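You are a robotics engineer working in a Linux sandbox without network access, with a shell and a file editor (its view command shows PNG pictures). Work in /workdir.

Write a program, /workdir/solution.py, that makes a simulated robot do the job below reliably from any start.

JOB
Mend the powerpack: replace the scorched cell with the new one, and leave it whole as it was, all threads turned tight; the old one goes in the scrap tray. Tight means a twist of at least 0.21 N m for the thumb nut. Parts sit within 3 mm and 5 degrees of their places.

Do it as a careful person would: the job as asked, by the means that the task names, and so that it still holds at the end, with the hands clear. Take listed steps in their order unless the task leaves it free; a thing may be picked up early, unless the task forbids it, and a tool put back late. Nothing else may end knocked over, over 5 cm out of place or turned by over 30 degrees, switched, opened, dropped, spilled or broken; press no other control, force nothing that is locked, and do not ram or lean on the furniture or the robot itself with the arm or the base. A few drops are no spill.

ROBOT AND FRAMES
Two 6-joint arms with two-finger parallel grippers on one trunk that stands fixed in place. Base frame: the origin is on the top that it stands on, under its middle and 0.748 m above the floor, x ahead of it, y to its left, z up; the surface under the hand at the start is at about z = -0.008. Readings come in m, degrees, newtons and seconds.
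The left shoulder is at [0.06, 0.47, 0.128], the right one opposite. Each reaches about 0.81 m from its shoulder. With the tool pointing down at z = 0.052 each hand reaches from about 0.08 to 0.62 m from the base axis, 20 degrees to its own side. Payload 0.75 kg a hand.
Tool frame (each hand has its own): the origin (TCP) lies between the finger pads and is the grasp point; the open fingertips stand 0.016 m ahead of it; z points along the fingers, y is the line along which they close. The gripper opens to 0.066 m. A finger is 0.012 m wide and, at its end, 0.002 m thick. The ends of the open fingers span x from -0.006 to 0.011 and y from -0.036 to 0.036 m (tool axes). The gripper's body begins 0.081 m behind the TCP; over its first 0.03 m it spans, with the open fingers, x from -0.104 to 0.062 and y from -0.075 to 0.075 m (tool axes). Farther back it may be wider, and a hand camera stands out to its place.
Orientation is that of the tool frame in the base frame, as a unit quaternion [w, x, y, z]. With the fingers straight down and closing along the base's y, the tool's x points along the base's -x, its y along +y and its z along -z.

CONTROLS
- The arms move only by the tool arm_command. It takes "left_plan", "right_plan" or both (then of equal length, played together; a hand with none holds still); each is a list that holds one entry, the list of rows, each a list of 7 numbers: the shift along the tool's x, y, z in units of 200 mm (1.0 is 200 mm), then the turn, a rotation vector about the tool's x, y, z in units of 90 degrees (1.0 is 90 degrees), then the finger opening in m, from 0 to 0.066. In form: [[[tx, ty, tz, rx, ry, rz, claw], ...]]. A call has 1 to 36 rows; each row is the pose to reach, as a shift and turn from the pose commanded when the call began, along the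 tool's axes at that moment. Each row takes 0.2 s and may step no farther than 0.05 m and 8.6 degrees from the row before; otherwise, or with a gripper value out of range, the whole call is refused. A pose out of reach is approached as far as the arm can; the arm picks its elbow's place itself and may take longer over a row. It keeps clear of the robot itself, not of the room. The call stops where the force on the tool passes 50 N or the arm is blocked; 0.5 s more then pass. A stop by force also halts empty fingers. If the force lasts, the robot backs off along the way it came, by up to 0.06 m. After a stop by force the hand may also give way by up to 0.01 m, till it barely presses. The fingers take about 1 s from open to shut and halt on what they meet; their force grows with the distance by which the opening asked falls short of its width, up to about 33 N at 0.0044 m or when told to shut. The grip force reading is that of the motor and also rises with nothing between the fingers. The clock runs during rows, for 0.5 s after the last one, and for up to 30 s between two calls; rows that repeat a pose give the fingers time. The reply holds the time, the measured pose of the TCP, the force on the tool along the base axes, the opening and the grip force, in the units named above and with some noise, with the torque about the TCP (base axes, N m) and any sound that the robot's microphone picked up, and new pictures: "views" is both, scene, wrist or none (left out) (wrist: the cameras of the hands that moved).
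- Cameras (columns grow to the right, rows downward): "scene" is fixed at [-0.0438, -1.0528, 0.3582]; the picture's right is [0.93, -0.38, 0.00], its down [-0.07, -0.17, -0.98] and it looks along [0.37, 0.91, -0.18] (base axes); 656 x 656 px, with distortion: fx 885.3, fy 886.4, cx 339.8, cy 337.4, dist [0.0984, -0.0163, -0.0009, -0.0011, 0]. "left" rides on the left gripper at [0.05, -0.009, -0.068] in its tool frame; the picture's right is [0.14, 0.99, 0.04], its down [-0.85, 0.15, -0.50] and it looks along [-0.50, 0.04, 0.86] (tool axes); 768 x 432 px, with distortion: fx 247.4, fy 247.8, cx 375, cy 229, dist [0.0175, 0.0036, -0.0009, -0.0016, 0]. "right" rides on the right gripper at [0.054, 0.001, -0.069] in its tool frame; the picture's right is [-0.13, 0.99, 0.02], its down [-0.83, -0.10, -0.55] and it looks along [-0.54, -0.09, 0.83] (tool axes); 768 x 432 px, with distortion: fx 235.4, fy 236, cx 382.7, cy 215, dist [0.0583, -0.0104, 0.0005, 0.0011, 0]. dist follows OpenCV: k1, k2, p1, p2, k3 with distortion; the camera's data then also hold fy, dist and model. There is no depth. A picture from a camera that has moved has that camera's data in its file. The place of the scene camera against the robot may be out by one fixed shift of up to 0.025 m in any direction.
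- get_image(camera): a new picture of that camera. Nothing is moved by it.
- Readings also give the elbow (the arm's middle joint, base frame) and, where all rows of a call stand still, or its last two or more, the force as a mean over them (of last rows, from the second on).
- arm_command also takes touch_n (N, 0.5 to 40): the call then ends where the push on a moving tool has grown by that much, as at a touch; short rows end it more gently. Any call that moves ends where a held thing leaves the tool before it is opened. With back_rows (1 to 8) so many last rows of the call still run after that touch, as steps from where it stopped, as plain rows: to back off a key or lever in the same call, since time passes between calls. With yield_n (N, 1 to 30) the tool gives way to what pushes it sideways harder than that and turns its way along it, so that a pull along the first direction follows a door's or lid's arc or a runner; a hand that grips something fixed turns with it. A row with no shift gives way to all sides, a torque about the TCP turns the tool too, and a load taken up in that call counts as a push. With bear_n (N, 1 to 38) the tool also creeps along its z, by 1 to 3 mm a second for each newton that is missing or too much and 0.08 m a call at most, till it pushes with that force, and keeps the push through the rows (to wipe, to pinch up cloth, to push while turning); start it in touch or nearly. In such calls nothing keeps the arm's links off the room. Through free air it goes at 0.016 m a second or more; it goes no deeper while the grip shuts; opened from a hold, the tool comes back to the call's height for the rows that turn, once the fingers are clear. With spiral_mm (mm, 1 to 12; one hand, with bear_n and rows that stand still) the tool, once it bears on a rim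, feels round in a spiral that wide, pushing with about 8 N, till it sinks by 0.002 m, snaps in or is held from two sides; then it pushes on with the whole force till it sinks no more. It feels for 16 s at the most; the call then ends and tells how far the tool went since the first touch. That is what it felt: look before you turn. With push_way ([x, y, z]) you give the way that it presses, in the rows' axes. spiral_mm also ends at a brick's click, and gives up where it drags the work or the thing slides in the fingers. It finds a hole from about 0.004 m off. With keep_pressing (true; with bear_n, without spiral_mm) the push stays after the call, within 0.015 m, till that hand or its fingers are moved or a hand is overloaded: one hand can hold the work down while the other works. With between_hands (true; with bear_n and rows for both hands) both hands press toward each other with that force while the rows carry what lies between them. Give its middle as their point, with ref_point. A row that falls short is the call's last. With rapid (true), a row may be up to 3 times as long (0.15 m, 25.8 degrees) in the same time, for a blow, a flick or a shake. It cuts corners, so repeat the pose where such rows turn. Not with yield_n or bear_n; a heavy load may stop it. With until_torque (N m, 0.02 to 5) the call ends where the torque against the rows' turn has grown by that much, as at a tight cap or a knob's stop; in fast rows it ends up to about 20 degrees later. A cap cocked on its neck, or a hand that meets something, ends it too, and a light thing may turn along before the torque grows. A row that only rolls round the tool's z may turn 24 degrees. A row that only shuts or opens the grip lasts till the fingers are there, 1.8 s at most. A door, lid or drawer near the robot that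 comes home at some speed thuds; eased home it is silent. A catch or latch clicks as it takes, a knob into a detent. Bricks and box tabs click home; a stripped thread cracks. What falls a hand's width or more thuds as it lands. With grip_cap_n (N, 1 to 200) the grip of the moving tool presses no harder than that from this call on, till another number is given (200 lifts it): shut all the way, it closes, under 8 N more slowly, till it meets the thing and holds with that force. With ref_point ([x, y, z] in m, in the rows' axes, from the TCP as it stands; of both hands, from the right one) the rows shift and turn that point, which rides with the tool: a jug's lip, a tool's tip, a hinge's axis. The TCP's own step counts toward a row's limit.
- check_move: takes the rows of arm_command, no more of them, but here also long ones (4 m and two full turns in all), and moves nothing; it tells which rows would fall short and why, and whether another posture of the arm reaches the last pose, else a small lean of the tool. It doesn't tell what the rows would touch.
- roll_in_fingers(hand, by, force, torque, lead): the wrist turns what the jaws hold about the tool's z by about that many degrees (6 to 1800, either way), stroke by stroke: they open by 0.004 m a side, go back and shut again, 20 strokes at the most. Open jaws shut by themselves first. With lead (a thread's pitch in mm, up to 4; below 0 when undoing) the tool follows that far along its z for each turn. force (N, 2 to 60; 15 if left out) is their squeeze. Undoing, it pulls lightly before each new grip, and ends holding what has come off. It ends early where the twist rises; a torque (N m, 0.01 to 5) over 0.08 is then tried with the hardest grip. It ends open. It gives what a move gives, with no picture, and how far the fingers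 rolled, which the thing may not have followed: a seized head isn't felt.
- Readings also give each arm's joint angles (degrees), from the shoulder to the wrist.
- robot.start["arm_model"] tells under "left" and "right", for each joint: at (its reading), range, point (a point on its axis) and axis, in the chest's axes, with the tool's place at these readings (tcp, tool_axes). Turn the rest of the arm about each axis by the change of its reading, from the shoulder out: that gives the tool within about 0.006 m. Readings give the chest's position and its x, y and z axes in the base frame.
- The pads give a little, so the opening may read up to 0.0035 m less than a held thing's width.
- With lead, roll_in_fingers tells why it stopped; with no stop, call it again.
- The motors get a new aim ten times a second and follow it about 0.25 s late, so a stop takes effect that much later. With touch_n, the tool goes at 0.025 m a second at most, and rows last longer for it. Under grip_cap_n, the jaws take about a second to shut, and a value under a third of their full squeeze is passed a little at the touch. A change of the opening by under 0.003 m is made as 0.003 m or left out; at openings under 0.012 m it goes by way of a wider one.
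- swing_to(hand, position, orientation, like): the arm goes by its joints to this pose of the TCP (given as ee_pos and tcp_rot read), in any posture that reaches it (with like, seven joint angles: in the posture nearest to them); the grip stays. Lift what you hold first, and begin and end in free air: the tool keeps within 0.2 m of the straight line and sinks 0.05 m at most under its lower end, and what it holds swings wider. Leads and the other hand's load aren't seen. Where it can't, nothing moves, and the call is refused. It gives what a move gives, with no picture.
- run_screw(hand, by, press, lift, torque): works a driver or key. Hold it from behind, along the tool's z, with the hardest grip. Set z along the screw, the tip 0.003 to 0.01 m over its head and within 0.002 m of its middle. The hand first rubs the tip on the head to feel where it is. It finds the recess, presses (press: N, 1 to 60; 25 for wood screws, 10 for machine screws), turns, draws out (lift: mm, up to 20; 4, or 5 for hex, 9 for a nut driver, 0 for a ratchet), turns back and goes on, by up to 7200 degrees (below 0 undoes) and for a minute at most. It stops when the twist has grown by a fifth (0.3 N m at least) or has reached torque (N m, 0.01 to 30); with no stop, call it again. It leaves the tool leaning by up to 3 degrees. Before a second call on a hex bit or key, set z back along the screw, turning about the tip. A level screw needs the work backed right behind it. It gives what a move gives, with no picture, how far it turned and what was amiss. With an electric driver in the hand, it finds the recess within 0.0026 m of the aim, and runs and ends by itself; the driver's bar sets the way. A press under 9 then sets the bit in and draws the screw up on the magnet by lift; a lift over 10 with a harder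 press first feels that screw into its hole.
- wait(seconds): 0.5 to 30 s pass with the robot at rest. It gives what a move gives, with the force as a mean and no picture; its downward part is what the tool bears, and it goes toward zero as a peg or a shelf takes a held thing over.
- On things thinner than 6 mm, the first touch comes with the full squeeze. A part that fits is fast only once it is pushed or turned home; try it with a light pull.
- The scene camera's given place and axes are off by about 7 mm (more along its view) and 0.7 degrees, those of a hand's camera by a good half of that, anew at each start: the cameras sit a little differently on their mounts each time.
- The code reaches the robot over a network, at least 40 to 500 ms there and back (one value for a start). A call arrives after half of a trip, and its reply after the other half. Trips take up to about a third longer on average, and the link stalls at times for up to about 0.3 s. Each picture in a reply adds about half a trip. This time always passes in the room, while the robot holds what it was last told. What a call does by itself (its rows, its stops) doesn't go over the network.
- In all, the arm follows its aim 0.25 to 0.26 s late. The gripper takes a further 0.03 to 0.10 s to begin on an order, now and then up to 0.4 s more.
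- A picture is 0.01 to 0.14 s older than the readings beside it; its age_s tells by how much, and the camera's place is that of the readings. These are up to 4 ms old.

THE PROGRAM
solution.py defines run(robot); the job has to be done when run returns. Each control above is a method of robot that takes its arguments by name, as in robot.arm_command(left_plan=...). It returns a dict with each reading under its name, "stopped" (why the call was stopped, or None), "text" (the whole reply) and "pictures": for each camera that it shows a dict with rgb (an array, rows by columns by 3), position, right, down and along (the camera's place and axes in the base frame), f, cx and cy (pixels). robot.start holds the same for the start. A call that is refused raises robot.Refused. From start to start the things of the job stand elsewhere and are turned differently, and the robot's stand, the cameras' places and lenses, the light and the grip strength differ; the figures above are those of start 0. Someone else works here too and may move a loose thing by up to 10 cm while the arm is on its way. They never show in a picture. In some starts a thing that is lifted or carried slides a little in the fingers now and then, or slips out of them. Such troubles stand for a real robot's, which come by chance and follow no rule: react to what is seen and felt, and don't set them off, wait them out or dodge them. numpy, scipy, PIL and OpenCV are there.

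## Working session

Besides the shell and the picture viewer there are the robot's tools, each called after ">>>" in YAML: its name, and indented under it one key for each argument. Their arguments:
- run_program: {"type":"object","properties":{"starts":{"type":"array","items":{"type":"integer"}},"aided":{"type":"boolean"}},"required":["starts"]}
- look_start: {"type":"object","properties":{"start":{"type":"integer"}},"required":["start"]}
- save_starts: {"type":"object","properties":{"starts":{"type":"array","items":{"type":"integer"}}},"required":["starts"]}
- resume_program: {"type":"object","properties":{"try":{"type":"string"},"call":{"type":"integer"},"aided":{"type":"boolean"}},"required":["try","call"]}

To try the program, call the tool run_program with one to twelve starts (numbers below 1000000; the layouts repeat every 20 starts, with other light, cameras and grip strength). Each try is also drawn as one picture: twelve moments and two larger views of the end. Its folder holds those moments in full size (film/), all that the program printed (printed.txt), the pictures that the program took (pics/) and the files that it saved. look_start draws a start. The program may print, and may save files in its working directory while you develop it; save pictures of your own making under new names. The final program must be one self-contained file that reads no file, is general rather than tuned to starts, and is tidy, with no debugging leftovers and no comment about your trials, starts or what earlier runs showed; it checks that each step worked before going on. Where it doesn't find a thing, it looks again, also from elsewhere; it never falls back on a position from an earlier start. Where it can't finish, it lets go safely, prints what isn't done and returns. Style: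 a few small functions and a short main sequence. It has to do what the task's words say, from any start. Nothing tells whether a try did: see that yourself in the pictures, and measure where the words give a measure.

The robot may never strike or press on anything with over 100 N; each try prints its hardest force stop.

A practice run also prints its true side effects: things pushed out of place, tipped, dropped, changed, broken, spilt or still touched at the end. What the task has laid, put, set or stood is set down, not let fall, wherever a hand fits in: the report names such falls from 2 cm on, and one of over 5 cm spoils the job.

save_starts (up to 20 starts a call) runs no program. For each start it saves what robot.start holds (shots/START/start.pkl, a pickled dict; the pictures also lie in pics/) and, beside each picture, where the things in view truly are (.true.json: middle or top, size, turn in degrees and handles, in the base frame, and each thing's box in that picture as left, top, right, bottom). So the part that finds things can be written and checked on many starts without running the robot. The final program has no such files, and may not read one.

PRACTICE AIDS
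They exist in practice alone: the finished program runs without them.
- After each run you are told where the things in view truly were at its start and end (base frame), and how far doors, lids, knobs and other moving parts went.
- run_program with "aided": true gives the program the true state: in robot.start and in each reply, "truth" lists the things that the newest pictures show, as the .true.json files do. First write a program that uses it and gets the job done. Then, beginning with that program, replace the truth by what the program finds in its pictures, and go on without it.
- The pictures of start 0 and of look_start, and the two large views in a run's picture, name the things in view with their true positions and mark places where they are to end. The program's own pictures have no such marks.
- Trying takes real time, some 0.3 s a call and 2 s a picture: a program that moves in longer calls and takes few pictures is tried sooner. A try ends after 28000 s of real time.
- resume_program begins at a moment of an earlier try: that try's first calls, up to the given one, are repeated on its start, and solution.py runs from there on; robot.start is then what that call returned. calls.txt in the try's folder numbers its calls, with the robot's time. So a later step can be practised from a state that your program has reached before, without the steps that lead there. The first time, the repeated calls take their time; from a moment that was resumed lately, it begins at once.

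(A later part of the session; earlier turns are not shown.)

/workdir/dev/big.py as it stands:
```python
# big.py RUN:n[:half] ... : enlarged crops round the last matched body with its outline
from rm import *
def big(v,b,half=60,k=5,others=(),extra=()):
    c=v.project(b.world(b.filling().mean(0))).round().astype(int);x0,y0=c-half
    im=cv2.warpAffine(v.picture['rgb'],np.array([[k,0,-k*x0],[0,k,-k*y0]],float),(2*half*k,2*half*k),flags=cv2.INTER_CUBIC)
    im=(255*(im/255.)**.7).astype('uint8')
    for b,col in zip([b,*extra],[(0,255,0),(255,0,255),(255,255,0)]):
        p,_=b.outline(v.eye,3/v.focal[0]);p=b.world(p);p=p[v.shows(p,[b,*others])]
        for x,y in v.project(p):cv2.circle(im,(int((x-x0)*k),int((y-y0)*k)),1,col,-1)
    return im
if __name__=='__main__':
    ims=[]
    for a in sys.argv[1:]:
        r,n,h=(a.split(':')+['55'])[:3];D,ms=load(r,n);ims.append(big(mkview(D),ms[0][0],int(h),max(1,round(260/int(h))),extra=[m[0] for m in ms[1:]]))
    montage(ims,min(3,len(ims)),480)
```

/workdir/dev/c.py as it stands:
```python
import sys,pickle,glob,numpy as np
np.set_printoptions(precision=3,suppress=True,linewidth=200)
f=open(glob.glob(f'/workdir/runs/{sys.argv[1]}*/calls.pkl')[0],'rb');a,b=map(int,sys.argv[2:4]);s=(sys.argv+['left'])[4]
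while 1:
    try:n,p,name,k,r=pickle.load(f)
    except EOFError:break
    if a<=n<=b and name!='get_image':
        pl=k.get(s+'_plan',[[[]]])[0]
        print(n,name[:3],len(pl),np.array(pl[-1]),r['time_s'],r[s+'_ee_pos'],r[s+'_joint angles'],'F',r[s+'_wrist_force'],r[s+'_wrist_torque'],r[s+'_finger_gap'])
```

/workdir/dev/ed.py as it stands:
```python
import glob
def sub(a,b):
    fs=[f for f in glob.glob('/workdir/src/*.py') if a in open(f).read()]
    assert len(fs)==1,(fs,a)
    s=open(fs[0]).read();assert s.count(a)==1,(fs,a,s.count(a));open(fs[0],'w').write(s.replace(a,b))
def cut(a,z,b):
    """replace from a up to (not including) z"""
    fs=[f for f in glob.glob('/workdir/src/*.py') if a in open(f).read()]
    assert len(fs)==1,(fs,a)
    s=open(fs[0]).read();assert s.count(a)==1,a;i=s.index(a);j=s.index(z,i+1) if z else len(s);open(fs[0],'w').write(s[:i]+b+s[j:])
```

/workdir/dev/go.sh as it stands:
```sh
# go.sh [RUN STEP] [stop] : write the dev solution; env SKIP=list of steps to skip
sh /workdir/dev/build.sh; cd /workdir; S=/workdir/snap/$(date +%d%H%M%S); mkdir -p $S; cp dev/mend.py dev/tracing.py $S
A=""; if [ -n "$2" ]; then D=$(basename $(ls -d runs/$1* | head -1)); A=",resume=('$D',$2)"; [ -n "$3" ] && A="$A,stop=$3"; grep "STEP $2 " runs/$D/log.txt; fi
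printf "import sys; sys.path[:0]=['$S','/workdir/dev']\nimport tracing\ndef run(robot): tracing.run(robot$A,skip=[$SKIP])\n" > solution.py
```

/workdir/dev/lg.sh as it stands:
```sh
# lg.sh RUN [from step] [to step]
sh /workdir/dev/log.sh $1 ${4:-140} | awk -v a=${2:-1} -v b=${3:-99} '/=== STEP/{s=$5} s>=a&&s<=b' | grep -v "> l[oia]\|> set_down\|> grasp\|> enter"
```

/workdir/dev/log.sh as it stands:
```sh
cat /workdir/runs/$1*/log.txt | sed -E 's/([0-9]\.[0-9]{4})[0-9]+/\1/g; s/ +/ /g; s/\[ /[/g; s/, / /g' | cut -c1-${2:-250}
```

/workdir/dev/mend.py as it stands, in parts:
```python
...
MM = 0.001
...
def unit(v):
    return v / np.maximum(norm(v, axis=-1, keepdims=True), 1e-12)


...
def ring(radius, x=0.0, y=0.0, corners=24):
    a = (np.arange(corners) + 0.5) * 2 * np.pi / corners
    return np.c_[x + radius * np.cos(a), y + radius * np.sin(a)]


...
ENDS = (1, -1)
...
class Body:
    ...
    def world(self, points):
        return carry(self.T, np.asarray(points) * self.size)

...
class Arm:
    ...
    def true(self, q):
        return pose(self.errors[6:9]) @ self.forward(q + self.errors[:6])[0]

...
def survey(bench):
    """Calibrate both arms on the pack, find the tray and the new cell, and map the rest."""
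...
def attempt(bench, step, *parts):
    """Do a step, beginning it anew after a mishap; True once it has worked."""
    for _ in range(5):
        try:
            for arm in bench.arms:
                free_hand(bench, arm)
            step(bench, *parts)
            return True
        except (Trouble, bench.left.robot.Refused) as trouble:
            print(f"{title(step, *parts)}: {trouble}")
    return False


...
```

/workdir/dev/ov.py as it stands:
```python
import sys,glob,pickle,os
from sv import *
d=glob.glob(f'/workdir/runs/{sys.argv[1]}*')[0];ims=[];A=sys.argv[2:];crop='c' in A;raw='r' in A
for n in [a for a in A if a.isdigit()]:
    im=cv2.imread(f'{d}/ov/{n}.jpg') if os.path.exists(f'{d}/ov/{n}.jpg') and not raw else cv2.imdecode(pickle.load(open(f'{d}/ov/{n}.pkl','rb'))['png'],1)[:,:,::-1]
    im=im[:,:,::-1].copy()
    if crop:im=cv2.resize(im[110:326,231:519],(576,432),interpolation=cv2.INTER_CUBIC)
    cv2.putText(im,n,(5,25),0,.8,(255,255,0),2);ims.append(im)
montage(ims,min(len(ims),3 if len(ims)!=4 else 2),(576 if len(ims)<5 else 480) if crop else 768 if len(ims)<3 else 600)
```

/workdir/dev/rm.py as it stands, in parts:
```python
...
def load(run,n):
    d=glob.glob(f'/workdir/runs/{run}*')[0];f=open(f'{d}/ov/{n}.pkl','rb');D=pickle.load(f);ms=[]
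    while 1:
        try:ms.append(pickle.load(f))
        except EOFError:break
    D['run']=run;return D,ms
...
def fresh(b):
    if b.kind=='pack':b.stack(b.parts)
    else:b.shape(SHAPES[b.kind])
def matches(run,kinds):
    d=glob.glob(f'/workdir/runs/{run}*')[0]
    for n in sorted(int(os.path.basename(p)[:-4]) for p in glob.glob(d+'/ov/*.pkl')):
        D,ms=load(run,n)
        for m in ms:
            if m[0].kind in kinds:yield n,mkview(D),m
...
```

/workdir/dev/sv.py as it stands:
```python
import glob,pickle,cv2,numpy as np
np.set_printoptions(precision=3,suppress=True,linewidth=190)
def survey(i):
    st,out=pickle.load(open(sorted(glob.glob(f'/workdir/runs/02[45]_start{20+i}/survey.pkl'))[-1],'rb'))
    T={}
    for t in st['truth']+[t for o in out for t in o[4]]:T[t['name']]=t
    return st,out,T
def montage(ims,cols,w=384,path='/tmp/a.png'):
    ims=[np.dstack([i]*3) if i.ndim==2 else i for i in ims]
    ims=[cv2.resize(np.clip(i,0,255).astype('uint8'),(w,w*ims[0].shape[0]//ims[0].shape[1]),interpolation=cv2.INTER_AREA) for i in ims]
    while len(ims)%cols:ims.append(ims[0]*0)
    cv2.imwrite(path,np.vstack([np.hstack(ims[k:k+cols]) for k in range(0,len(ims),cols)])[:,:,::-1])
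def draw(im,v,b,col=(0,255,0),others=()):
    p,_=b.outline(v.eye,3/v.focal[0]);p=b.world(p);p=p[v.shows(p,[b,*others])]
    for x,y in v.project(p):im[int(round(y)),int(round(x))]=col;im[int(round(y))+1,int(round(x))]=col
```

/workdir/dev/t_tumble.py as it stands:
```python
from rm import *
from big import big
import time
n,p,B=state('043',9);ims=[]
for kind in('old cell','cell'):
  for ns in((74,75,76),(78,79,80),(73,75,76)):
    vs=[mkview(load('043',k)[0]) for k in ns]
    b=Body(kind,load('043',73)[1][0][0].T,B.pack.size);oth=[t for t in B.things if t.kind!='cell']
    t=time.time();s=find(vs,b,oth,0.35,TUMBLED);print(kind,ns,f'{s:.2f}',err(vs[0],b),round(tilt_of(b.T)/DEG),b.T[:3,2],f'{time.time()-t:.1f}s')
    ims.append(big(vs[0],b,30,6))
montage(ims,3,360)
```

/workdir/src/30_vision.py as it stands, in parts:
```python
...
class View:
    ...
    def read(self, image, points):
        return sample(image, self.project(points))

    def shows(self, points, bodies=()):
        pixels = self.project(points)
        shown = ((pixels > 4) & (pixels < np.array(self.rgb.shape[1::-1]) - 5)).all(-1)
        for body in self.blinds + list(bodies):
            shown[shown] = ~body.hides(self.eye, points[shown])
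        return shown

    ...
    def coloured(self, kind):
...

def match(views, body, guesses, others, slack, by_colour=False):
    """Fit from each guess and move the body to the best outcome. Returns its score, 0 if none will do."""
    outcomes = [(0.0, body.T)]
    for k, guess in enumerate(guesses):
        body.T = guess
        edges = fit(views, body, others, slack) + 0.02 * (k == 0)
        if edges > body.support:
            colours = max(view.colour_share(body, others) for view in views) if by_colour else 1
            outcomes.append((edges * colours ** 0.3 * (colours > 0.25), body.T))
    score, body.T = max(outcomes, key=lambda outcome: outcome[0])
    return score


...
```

View /tmp/a.png

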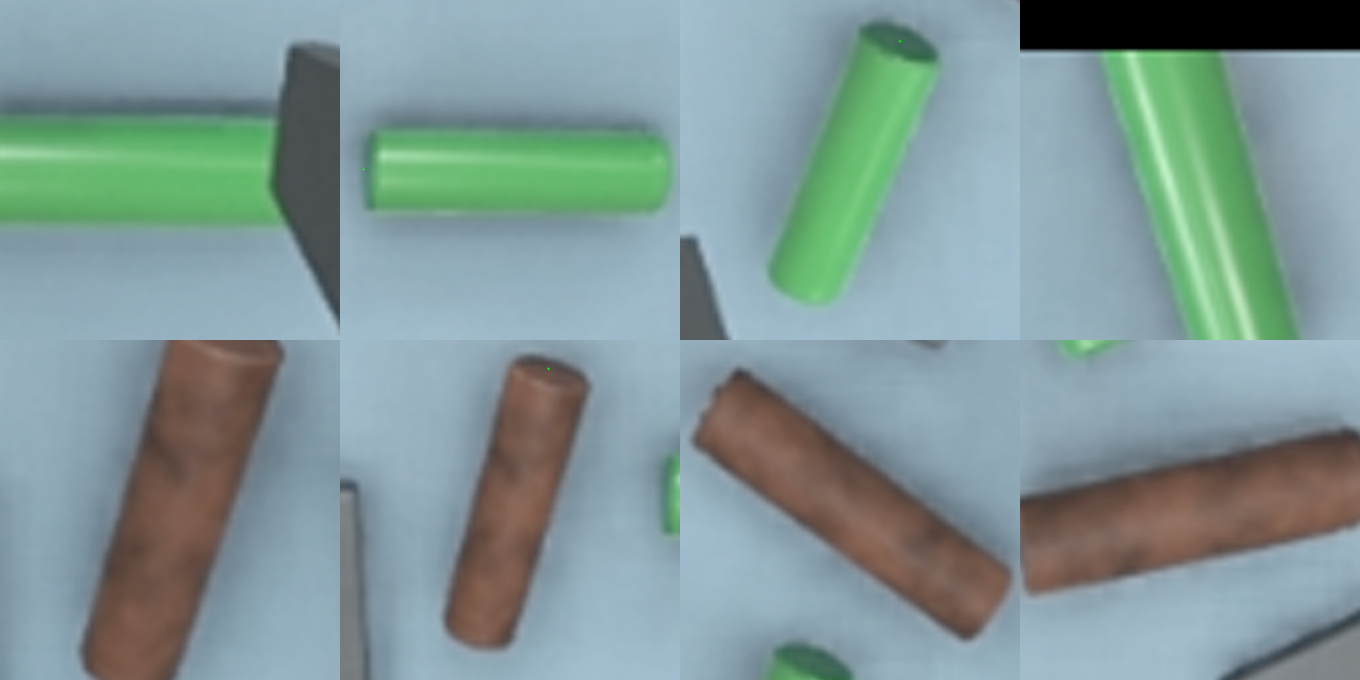

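```bash
cd /workdir/dev; python - <<'E'
import json,glob,collections
C=collections.Counter()
for f in glob.glob('/workdir/shots/*/pics/*.true.json'):
    t=json.load(open(f));t=t if isinstance(t,list) else t.get('things',t)
    for o in t:
        if 'cell' in o['name'] or 'tray' in o['name']:C[o['name'],o['tilt']]+=1
print(C,len(glob.glob('/workdir/shots/*')))
from rm import *
from big import big
C=collections.Counter()
for i in range(20):
    st,out,T=survey(i);C.update((k,t['tilt']) for k,t in T.items() if 'new' in k)
print(C);ims=[]
for run in('028','030','032','033','034','035','042','043'):
    try:
      for n,v,m in matches(run,['cell']):
        b=m[0];fresh(b)
        if m[-1]:
            print(run,n,[round(float(v.read(v.coloured('cell'),b.world(np.insert(ring(r),2,64,1)*MM)).mean()),2) for r in(2,5,6)]);b.outline=lambda *a:(np.zeros((1,3)),0);ims.append(big(v,b,50,3))
    except Exception as e:print(run,e)
montage(ims[:8],4,300)
E
```

```text
Counter({('cell', 0): 57, ('scrap tray', 0): 48}) 20Traceback (most recent call last):
  File "<stdin>", line 12, in <module>
  File "/workdir/dev/mend.py", line 1040, in survey
    left, right, pack = bench.left, bench.right, bench.pack
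                        ^^^^^^^^^^
AttributeError: 'int' object has no attribute 'left'
```

View /tmp/a.png

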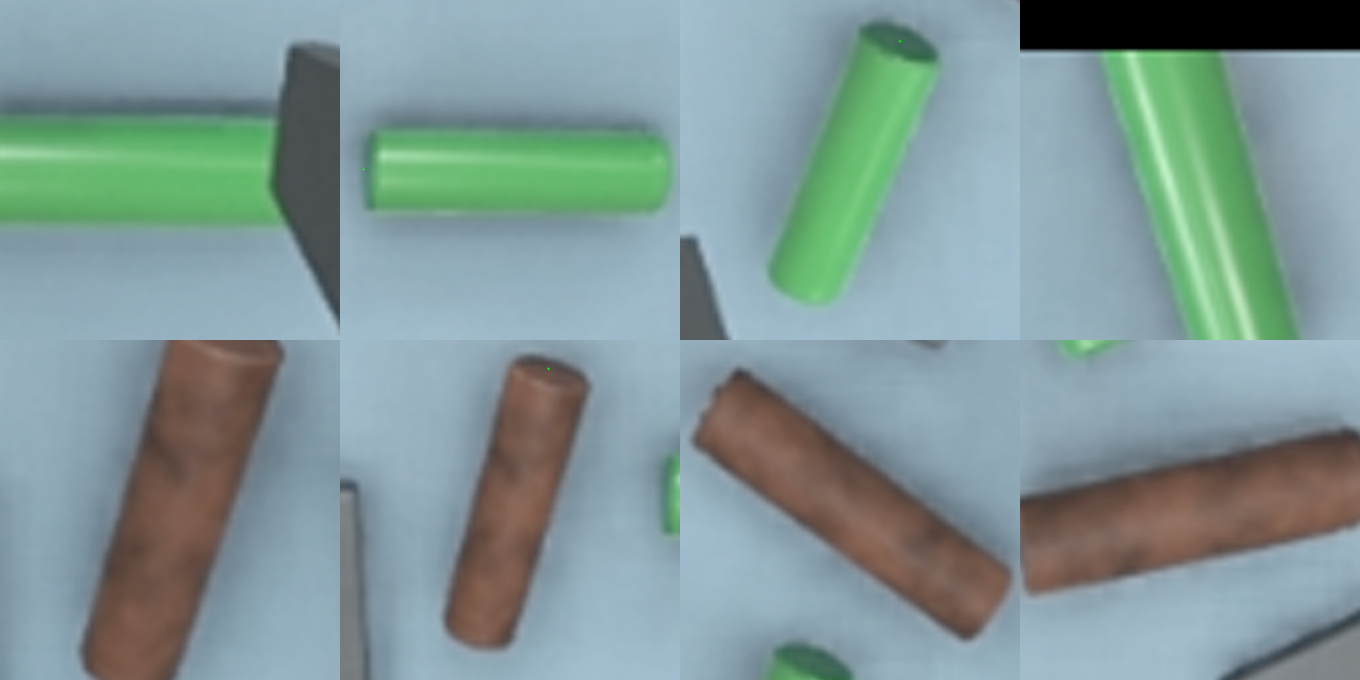

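```bash
cd /workdir/dev; python - <<'E'
from rm import *
from big import big
ims=[]
for run in('028','030','032','033','034','035','042','043'):
    try:
      for n,v,m in matches(run,['cell']):
        b=m[0];fresh(b)
        if m[-1]:
            print(run,n,[round(float(v.read(v.coloured('cell'),b.world(np.insert(ring(r),2,64,1)*MM)).mean()),2) for r in(2,5,6)]);b.outline=lambda *a:(np.zeros((1,3)),0);ims.append(big(v,b,50,3))
    except Exception as e:print(run,e)
montage(ims[:8],4,240)
E
```

```text
032 71 [0.0, 0.0, 0.0]
032 72 [0.0, 0.0, 0.0]
032 73 [0.0, 0.0, 0.0]
032 74 [0.0, 0.0, 0.0]
032 76 [0.0, 0.0, 0.03]
032 77 [0.0, 0.0, 0.0]
032 78 [0.0, 0.0, 0.0]
032 79 [0.0, 0.0, 0.0]
032 80 [0.0, 0.0, 0.0]
032 81 [0.0, 0.0, 0.0]
032 82 [0.0, 0.0, 0.0]
032 84 [0.0, 0.0, 0.02]
032 85 [0.0, 0.0, 0.0]
032 86 [0.0, 0.0, 0.0]
032 87 [0.0, 0.0, 0.0]
032 88 [0.0, 0.0, 0.0]
032 89 [0.0, 0.0, 0.0]
032 90 [0.0, 0.0, 0.0]
032 92 [0.0, 0.0, 0.05]
032 93 [0.0, 0.0, 0.0]
032 94 [0.0, 0.0, 0.0]
032 95 [0.0, 0.0, 0.0]
032 96 [0.0, 0.0, 0.0]
032 97 [0.0, 0.0, 0.0]
032 98 [0.0, 0.0, 0.0]
032 100 [0.0, 0.0, 0.0]
032 101 [0.0, 0.0, 0.0]
032 102 [0.0, 0.0, 0.0]
032 103 [0.0, 0.0, 0.0]
032 104 [0.0, 0.0, 0.0]
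```

View /tmp/a.png

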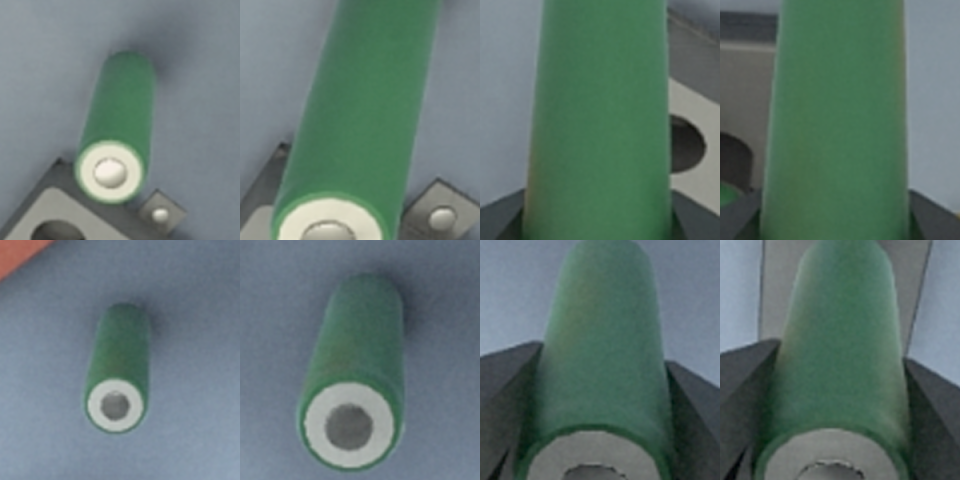

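```bash
cd /workdir/dev; python - <<'E'
from ed import *
sub('''def match(views, body''','''def wrong_way_up(views, cell):
    """Whether a sound cell's pose has its ends mixed up: its foot is green like its sleeve, its cap is not."""
    doubt = 0.0
    for view, end in product(views, ENDS):
        points = cell.world(np.insert(ring(3), 2, 32 + 32 * end, axis=1) * MM)
        facing = max(end * unit(view.eye - points[0]) @ cell.T[:3, 2] - 0.2, 0)
        doubt += end * facing * view.shows(points) @ (view.read(view.coloured("cell"), points) - 0.5)
    return doubt > 0


def match(views, body''')
sub('''        if edges > body.support:
''','''        if edges > body.support and not (by_colour and body.kind == "cell" and wrong_way_up(views, body)):
''')
sub('''    for _ in range(5):
        try:''','''    for _ in range(8):
        try:''')
E
sh go.sh; python t_tumble.py
```

```text
old cell (74, 75, 76) 0.79 [-4.4 -7.  -1. ] 91 [ 0.7  0.7 -0. ] 1.4s
old cell (78, 79, 80) 0.74 [-4.7 -7.1  0.1] 90 [ 0.7  0.7 -0. ] 1.3s
old cell (73, 75, 76) 0.70 [-4.7 -6.8 -0.1] 90 [0.7 0.7 0. ] 1.4s
cell (74, 75, 76) 0.79 [-4.3 -7.3  0.2] 88 [-0.9  0.5  0. ] 1.4s
cell (78, 79, 80) 0.72 [-4.9 -7.2  0.8] 90 [-0.9  0.5  0. ] 1.3s
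cell (73, 75, 76) 0.00 [-20.8 -52.9  23.2] 0 [0. 0. 1.] 1.3s
```

>>> run_program:
  starts: [52]
  aided: true

```text
start 52: the program ran to its end; ended at 836 s after 407 calls; force stops 0; side effects: none; picture: runs/044_start52/film.png
truly, at the start (base frame, m): powerpack base middle [0.292, 0.136, 0.059], turned -10.0 degrees; cell middle [0.054, -0.295, 0.025], turned -134.0 degrees; pack hood middle [0.292, 0.136, 0.053], turned -10.0 degrees; carrying handle middle [0.292, 0.136, 0.124], turned -10.0 degrees; thumb nut middle [0.2, 0.152, 0.123], turned -10.0 degrees; thumb nut middle [0.384, 0.12, 0.123], turned -10.0 degrees; pack scrap top [0.265, -0.021, -0.006], turned 93.0 degrees; scrap tray middle [0.265, -0.021, 0.005], turned 93.0 degrees
truly, at the end (base frame, m): powerpack base middle [0.267, 0.165, 0.059], turned -3.0 degrees; cell middle [0.054, -0.295, 0.025], turned -134.0 degrees; pack hood middle [0.267, 0.165, 0.053], turned -3.0 degrees; carrying handle middle [0.267, 0.165, 0.124], turned -3.0 degrees; thumb nut middle [0.174, 0.171, 0.123], turned -1.0 degrees; thumb nut middle [0.361, 0.16, 0.123], turned -3.0 degrees; pack scrap top [0.265, -0.021, -0.006], turned 93.0 degrees
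bring pack into reach: the pack does not slide to its place
bring pack into reach: the pack does not slide to its place
bring pack into reach: the pack does not slide to its place
bring pack into reach: stopped in row 10 (left hand): the arm was blocked (hand on something outside); the commanded pose is now the measured one
bring pack into reach: the pack does not slide to its place
bring pack into reach: the pack does not slide to its place
bring pack into reach: the pack does not slide to its place
bring pack into reach: the pack does not slide to its place
Not done: bring pack into reach, take off nut, take off nut, take off handle, take off hood, take off board, take off pad, take off bar, scrap old cell, fit new cell, put on bar, put on pad, put on board, put on hood, put on handle, put on nut, put on nut, put pack back
```

```bash
cd /workdir/dev; sh lg.sh 044 0 1 170 | grep -v "adjust" | head -60; python ov.py 044 30 31 32 33
```

```text
[0 p0] === STEP 0 survey t0 cpu0
[25 p10] place_camera [52.9 -1. -74.3] given [57.4 -1. -72.7]
[46 p20] place_camera [51.3 -8.9 -69.3] given [49.7 -5.5 -68.1]
[46 p20] calibrate [0.1 0.3 -0.2 -2.5 1.4 2.5] [-0. -0. 0.2 -0.8 -0.3 0.1] [0.1 -0.2 -0. ] s1.053 [290.5 142.8 -2.6 0. 0. -9.2] err[-1.5 6.8 7.4] tilt0 [1.059]
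[46 p20] calibrate [0. -0.1 0.3 -2.7 1.2 2.8] [-0. -0. 0.3 -1.2 -0.3 0.1] [0.1 -0.1 -0. ] s1.051 [291.9 145.5 -3. 0. 0. -8.9] err[-0.1 9.5 7. ] tilt0 [1.059]
[64 p29] calibrate [-0. 0.4 -0.1 -2.6 1.1 2.7] [-0. 0. 0.6 -0. -0.1 0.5] [0. -0.1 -0. ] s1.064 [294.3 141.7 -7.6 0. 0. -9. ] err[2.3 5.7 2.4] tilt0 [1.059]
[64 p29] calibrate [-0.4 0.6 -0.9 0.2 1.6 1.9] [6. 3.1 1.3 -0.3 0.1 0. ] [-0. 0.1 0. ] s1.064 [294.3 141.7 -7.6 0. 0. -9. ] err[2.3 5.7 2.4] tilt0 [1.059]
[64 p29] calibrate [-0.6 0.5 -0.9 0.4 1.6 1.6] [5.3 2.6 1.1 0. 0.2 0.1] [0. 0.1 0. ] s1.064 [294.3 141.7 -7.6 0. 0. -9. ] err[2.3 5.7 2.4] tilt0 [1.059]
[64 p29] discover tray [264.7 -15.2 -7.6 0. 0. -85.9]
[64 p29] discover cell [58.2 -300.9 -7.6 0. 0. 61.7]
[64 p29] === STEP 1 bring_pack_into_reach t131 cpu48
[67 p30] match pack 0.76 c0.61 d [0.1 -0.2 -0.1 -0. 0.2 0. ] err[2.6 5.4 1.9] tilt0 
[69 p31] match pack 0.75 c0.60 d [-0.7 -0.3 -0.3 0. 0.4 -0.1] err[2.6 5.1 1.2] tilt0 
[71 p31] settle [0.1 0.4 -0. -0.3 0.1 0.2]
[73 p31] dip [0.2 0.7 -0.3 -0.2 0. 0.1] lag0.03
[74 p31] set_claw gap 0.0242
[75 p31] slide [11.6 2.4 -2. 0.1 -1.2 0.6] lag-2.55
[77 p31] dip [11.3 3. 4.7 0. -1.1 1. ] lag0.87
[80 p32] match pack 0.73 c0.75 d [18.3 5.6 -0.4 -0.7 -0. -178.8] err[3.8 5.3 1. ] tilt0 
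[82 p33] match pack 0.75 c0.60 d [-1.8 -0. -0. -0. 0.2 -0.1] err[2.8 5.4 1.9] tilt0 
[84 p34] match pack 0.75 c0.60 d [-0.9 -0.4 -0.2 -0.1 0.4 0. ] err[2.6 5.2 1.3] tilt0 
[88 p34] settle [0.4 0.1 -0. -0.2 -0.1 -0.1]
[90 p34] dip [0.4 0.2 0.1 -0.2 -0. -0.2] lag-0.05
[91 p34] set_claw gap 0.0242
[92 p34] slide [12.9 2.9 -3.5 0.2 -1.2 1. ] lag-2.73
[95 p34] dip [13.3 3.1 3.5 0.3 -1.1 1. ] lag0.92
[98 p35] match pack 0.75 c0.69 d [17. 6.1 0.2 -0.2 -0. -178.7] err[2.2 5. 2.3] tilt0 
[100 p36] match pack 0.73 c0.60 d [-0.4 -0.4 0.2 -0. 0.1 -0.1] err[2. 4.7 2.3] tilt0 
[102 p37] match pack 0.75 c0.60 d [-0.7 -0. -0.3 -0. 0.4 0. ] err[2. 4.7 1.4] tilt0 
[105 p37] settle [-0.3 -0.4 -0. -0.2 0.1 0.1]
[107 p37] dip [0. 0.4 -1.1 0.1 0.2 0. ] lag-0.15
[108 p37] set_claw gap 0.0229
[109 p37] slide [13.1 5.4 -4.6 0.6 -1.1 2.2] lag-2.69
[113 p37] dip [11.8 5.7 1.2 0.9 -0.7 1.9] lag0.10
[116 p38] match pack 0.75 c0.71 d [16.2 31.7 0.5 -0.3 -0.1 -168.6] err[1.6 5.5 2.4] tilt0 
[118 p39] match pack 0.77 c0.61 d [-0.6 0.4 0.1 -0. 0.3 -0. ] err[1.6 6. 1.9] tilt0 
[120 p40] match pack 0.78 c0.60 d [-0.5 -0.4 -0.3 -0. 0.3 -0. ] err[1.8 5.6 1.4] tilt0 
[123 p40] settle [0.1 0.1 -0. -0.2 -0.1 -0.1]
[125 p40] dip [-0.2 -0. 0.1 -0.4 -0.1 -0. ] lag-0.03
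[126 p40] set_claw gap 0.0242
[127 p40] slide [16.9 8. -0.8 0.9 -1.6 1.6] lag-0.62
[129 p40] dip [19.3 6.4 5. 0.7 -1.8 1. ] lag0.89
[132 p41] match pack 0.78 c0.83 d [22.8 13.5 0.8 -0.2 -0.1 -178.7] err[2.1 5.5 2.8] tilt0 
[134 p42] match pack 0.75 c0.61 d [-0.7 0. -0.2 -0. 0.2 0. ] err[1.8 5.6 1.7] tilt0 
[136 p43] match pack 0.75 c0.60 d [-0.4 -0.1 -0.1 0. 0.4 -0.1] err[2.2 5.4 1.3] tilt0 
[137 p43] settle [-0. 0.4 -0. 0. 0. 0. ]
[139 p43] dip [-0.1 0.9 0.4 -0.1 0.2 0.1] lag-0.08
[140 p43] set_claw gap 0.0242
[141 p43] slide [18. 8.1 -2.5 0.8 -1.7 1.8] lag-2.59
[143 p43] dip [18. 9.3 5. 0.9 -1.4 2.1] lag0.99
[146 p44] match pack 0.78 c0.81 d [21.1 14.5 0.7 -0.4 -0.1 -178. ] err[1.7 4.7 2.5] tilt0 
[148 p45] match pack 0.75 c0.60 d [-0.7 0.1 -0. -0. 0.2 -0. ] err[1.6 4.9 1.9] tilt0 
[150 p46] match pack 0.76 c0.60 d [-0.4 -0. -0.3 0. 0.4 -0.1] err[2.1 4.9 1.2] tilt0 
[153 p46] settle [0.1 0.3 -0. -0.2 -0. 0. ]
[155 p46] dip [-0.5 0.2 0.6 -0.3 -0. 0.1] lag0.08
[156 p46] set_claw gap 0.0242
[157 p46] slide [18. 8.2 -2.9 0.9 -1.7 1.6] lag-2.61
[159 p46] dip [17.4 8.4 4.8 0.8 -1.6 1.8] lag0.83
[162 p47] match pack 0.74 c0.75 d [20.4 14.1 0.6 -0. 0.3 1.9] err[2. 5.3 2.4] tilt0 
[164 p48] match pack 0.74 c0.60 d [-0.3 0.1 -0.1 -0. 0.2 -0.1] err[2.3 5.4 1.9] tilt0 
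```

View /tmp/a.png

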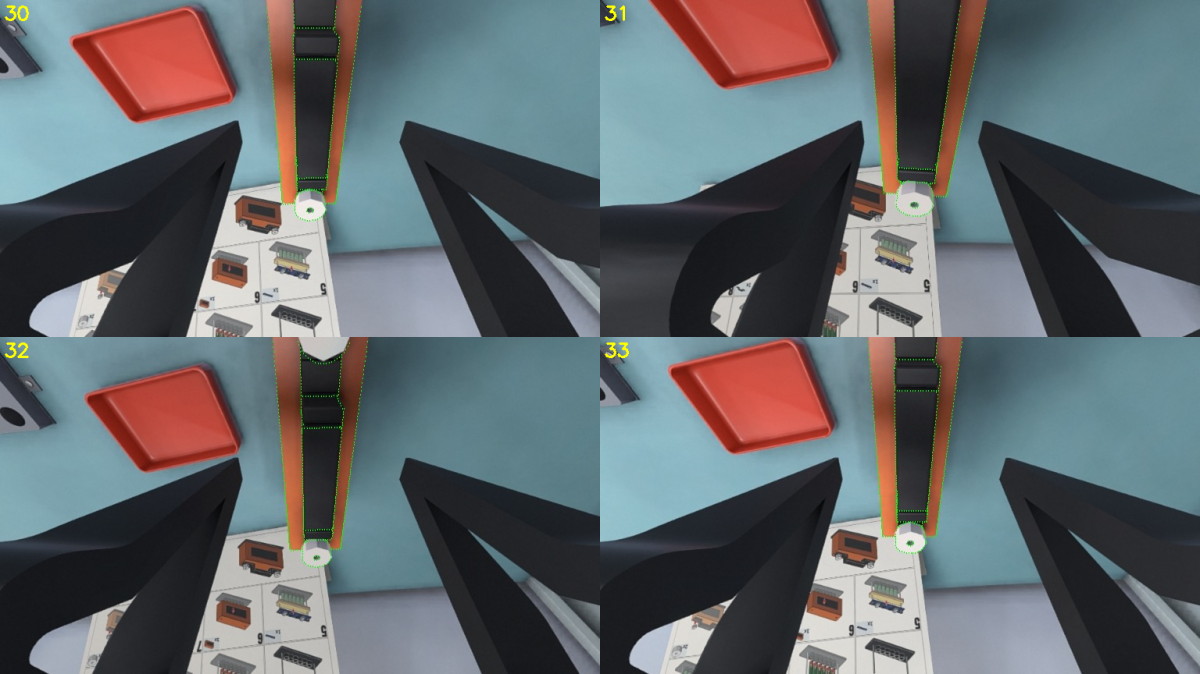

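View /workdir/runs/044_start52/film.png

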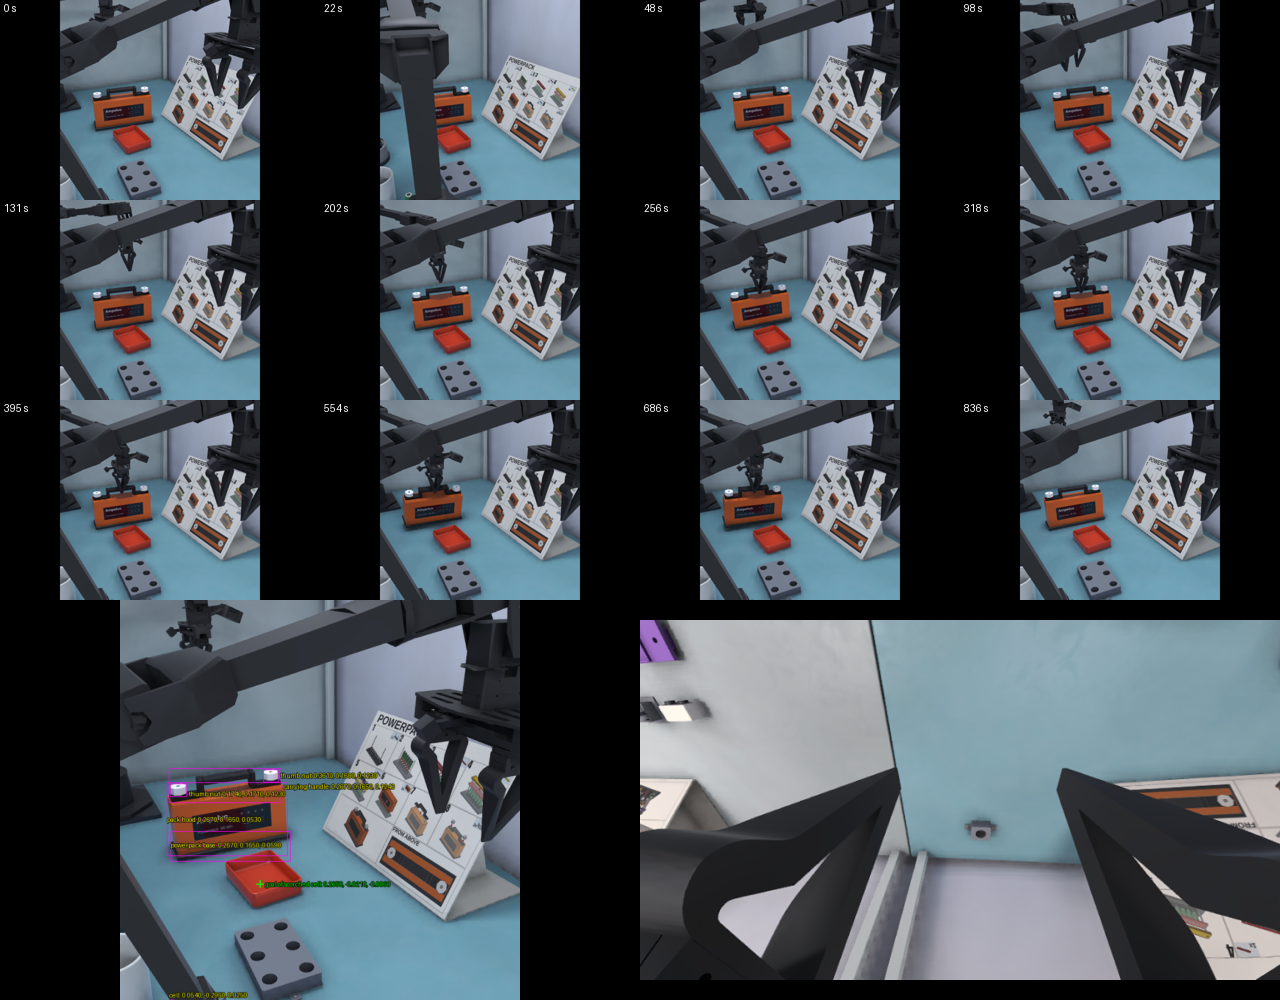

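```bash
cd /workdir/dev; python c.py 044 73 78 | cut -c1-230; python c.py 044 108 114 | cut -c1-230; sh lg.sh 044 1 1 170 | grep "slide\|STOP" | head -30; grep -h "slide" ../runs/03[12]*/log.txt ../runs/042*/log.txt | head -30 | tr -s ' '
```

```text
73 arm 4 [-0.001  0.001  0.023 -0.005  0.005 -0.     0.048] 185.1 [0.2929, 0.1335, 0.1394] [54.0, 10.5, 0.0, 93.7, 2.8, 74.4, 42.2] F [-3.2, 4.6, 1.4] [0.15, 0.1, -0.03] 0.0481
74 arm 3 [ 0.002  0.002 -0.04   0.008 -0.008  0.001  0.   ] 186.7 [0.2928, 0.1333, 0.1396] [54.1, 10.5, 0.0, 93.6, 2.8, 74.4, 42.3] F [1.5, -2.6, -0.4] [0.51, -0.02, -0.01] 0.0242
75 arm 5 [ 0.122 -0.012 -0.057  0.002  0.     0.     0.   ] 188.2 [0.2834, 0.1365, 0.1454] [55.3, 8.4, 0.0, 95.3, 1.7, 74.2, 44.5] F [20.7, -13.9, -2.0] [-0.17, -0.28, -0.03] 0.0242
76 arm 6 [-0.004  0.003  0.095 -0.022  0.021 -0.001  0.   ] 190.0 [0.2826, 0.1365, 0.145] [55.4, 8.4, 0.0, 95.4, 1.7, 74.3, 44.7] F [11.5, -3.1, 4.7] [0.09, -0.09, 0.0] 0.0242
77 arm 4 [-0.001  0.     0.026 -0.006  0.006 -0.     0.   ] 191.4 [0.2829, 0.1366, 0.1446] [55.4, 8.5, 0.0, 95.4, 1.7, 74.2, 44.8] F [11.1, -1.0, 8.3] [0.13, 0.39, -0.02] 0.0242
78 arm 3 [-0.062  0.016 -0.09   0.021 -0.038 -0.009  0.036] 192.8 [0.2826, 0.1367, 0.1445] [55.4, 8.5, 0.0, 95.3, 1.8, 74.4, 44.8] F [-0.1, -0.1, -2.3] [-0.07, 0.05, 0.02] 0.0354
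108 arm 3 [ 0.003 -0.001 -0.034  0.008 -0.006  0.001  0.   ] 251.9 [0.2895, 0.1368, 0.1378] [54.1, 10.0, 0.0, 94.7, 2.9, 74.3, 43.4] F [0.6, -2.0, -1.2] [0.18, 0.1, -0.01] 0.0229
109 arm 5 [ 0.107 -0.022 -0.052  0.001  0.001  0.015  0.   ] 253.5 [0.2842, 0.1393, 0.141] [55.1, 8.8, 0.0, 95.6, 1.6, 74.5, 45.7] F [16.1, -6.1, -7.9] [-0.67, -0.45, 0.36] 0.0229
110 arm 4 [-0.003  0.002  0.078 -0.018  0.018 -0.001  0.   ] 254.9 [0.2837, 0.1393, 0.141] [55.1, 8.8, 0.0, 95.6, 1.6, 74.5, 45.6] F [9.8, -0.9, -1.7] [-0.19, -0.26, 0.21] 0.0229
111 arm 3 [-0.     0.     0.006 -0.001  0.001 -0.     0.   ] 256.2 [0.2837, 0.1393, 0.1411] [55.2, 8.8, 0.0, 95.6, 1.6, 74.5, 45.6] F [10.9, -0.1, 1.2] [-0.3, 0.03, 0.29] 0.0229
112 arm 3 [-0.     0.     0.007 -0.002  0.001 -0.     0.   ] 257.3 [0.2836, 0.1393, 0.1411] [55.2, 8.9, 0.0, 95.5, 1.5, 74.6, 45.6] F [7.6, 4.9, -2.1] [-0.57, -0.2, 0.22] 0.0229
113 arm 3 [-0.     0.     0.007 -0.002  0.001 -0.     0.   ] 258.5 [0.2835, 0.1393, 0.141] [55.2, 8.9, 0.0, 95.5, 1.5, 74.6, 45.6] F [10.2, 0.5, 1.6] [-0.14, 0.08, 0.21] 0.0229
114 arm 3 [-0.065  0.029 -0.058  0.011 -0.03  -0.022  0.036] 259.9 [0.286, 0.1409, 0.1397] [54.9, 9.1, 0.0, 95.5, 1.3, 74.7, 45.7] F [2.1, -0.1, -3.3] [0.1, 0.07, -0.01] 0.0364
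[75 p31] slide [11.6 2.4 -2. 0.1 -1.2 0.6] lag-2.55
[92 p34] slide [12.9 2.9 -3.5 0.2 -1.2 1. ] lag-2.73
[109 p37] slide [13.1 5.4 -4.6 0.6 -1.1 2.2] lag-2.69
[127 p40] slide [16.9 8. -0.8 0.9 -1.6 1.6] lag-0.62
[141 p43] slide [18. 8.1 -2.5 0.8 -1.7 1.8] lag-2.59
[157 p46] slide [18. 8.2 -2.9 0.9 -1.7 1.6] lag-2.61
[171 p49] slide [17.2 8.1 -2.9 0.9 -1.7 1.7] lag-2.58
[186 p52] slide [17.1 8. -3.5 1. -1.5 1.8] lag-2.73
[202 p55] slide [17.1 8.7 -4.3 1. -1.4 2. ] lag-2.67
[208 p55] arm_command STOP stopped in row 10 (left hand): the arm was blocked (hand on something outside); the commanded pose is now the measured one
[221 p58] slide [-10.7 2.1 2.1 0.8 1.3 1.7] lag0.53
[241 p64] slide [-7. 4.1 0.9 0.9 1.2 2.6] lag0.36
[261 p67] slide [-7.5 3.5 0.7 1.1 1.1 2.8] lag0.24
[279 p70] slide [-7.4 3.8 0.5 1.1 1.2 2.9] lag0.27
[293 p73] slide [-7. 4.3 0.3 1.3 1.3 2.6] lag0.10
[310 p76] slide [-7.2 5.8 -0.2 1.6 1.1 3.2] lag0.26
[326 p79] slide [-8.9 3.5 1.1 0.9 1.3 2.5] lag0.44
[340 p82] slide [-7.1 3.7 0.6 1.5 1.4 2.7] lag-0.07
[354 p85] slide [-4.7 6.8 -1.8 1.7 1.3 3.4] lag-0.01
[368 p88] slide [-4.7 6.2 -2.4 1.9 1.1 3.2] lag-0.19
[385 p91] slide [-4.6 6.6 -2.6 1.7 1.2 3.4] lag-0.09
[401 p94] slide [-4.6 4.5 -3.1 1.4 1. 2.9] lag-0.18
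[99 p32] slide [ 0.2 0.5 -0.5 0.2 0.1 0. ] lag-2.23
[137 p36] slide [-0.3 0.5 1.5 -0.1 -0. 0. ] lag-1.58
[154 p40] slide [-0.3 0.6 0.3 0.1 0. -0.2] lag-2.04
[172 p44] slide [0.4 0.5 0.1 0. 0. 0.2] lag-1.40
[189 p48] slide [ 0.1 0.3 1.6 0. 0. -0.1] lag-2.02
[205 p52] slide [ 0.3 0.4 2.4 -0.2 -0.2 -0.1] lag-1.84
[221 p56] slide [-0.9 0.8 -0.6 -0.1 0. -0.1] lag-1.87
[241 p62] slide [-1. 1.9 0.3 0.1 0.2 -0.1] lag-1.80
[306 p79] slide [-1.4 0.3 -0.8 0.2 0. -0.3] lag-0.14
[312 p80] slide [-0.8 0.6 0.4 0.3 0. -0.1] lag-1.77
[314 p80] slide [ 1.3 1.6 2.4 -0.1 -0.3 0.2] lag-1.81
[338 p87] slide [-0.6 0.4 -0. 0. -0.2 0.2] lag0.03
[346 p88] slide [-0.4 1.7 3.3 -0.1 -0.4 -0. ] lag-1.20
[348 p88] slide [ 0. 1.8 1.7 0.2 -0.1 -0.1] lag-1.92
[376 p95] slide [-0.3 0.1 0.8 0.3 0.1 0. ] lag-0.26
[385 p96] slide [-0.5 0.5 3.8 -0.1 -0. -0.1] lag-1.43
[387 p96] slide [ 1. 2.2 2.9 0.1 -0. 0.1] lag-1.89
[419 p103] slide [-0.7 2. 0.9 0.1 -0. 0.1] lag0.26
[425 p104] slide [-1.4 0.3 1.6 0.1 -0.2 -0. ] lag-1.49
[75 p31] slide [ 8. 7.4 -6.5 1.5 -0. -0.1] lag-3.10
[111 p34] slide [ 0.9 0.2 0.5 -0. 0. 0.1] lag-2.18
[150 p38] slide [ 0.8 -0.5 2.1 -0.1 -0.2 0. ] lag-0.68
[166 p42] slide [ 0.6 -0.7 -1.2 0. 0.1 -0.1] lag-2.51
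[182 p46] slide [ 0.4 -0.2 -0.8 0. 0.2 -0. ] lag-0.46
[197 p50] slide [ 0.4 -0.2 -0.5 -0.2 -0. -0.1] lag-2.27
[213 p54] slide [ 0.7 -0.1 -0.2 -0. 0.1 -0.3] lag-2.43
[229 p58] slide [ 0.7 -0.8 0.1 0.1 0.2 0. ] lag-2.72
[252 p64] slide [ 0.8 -0.9 -0.9 -0.2 0.1 -0.1] lag-1.94
```

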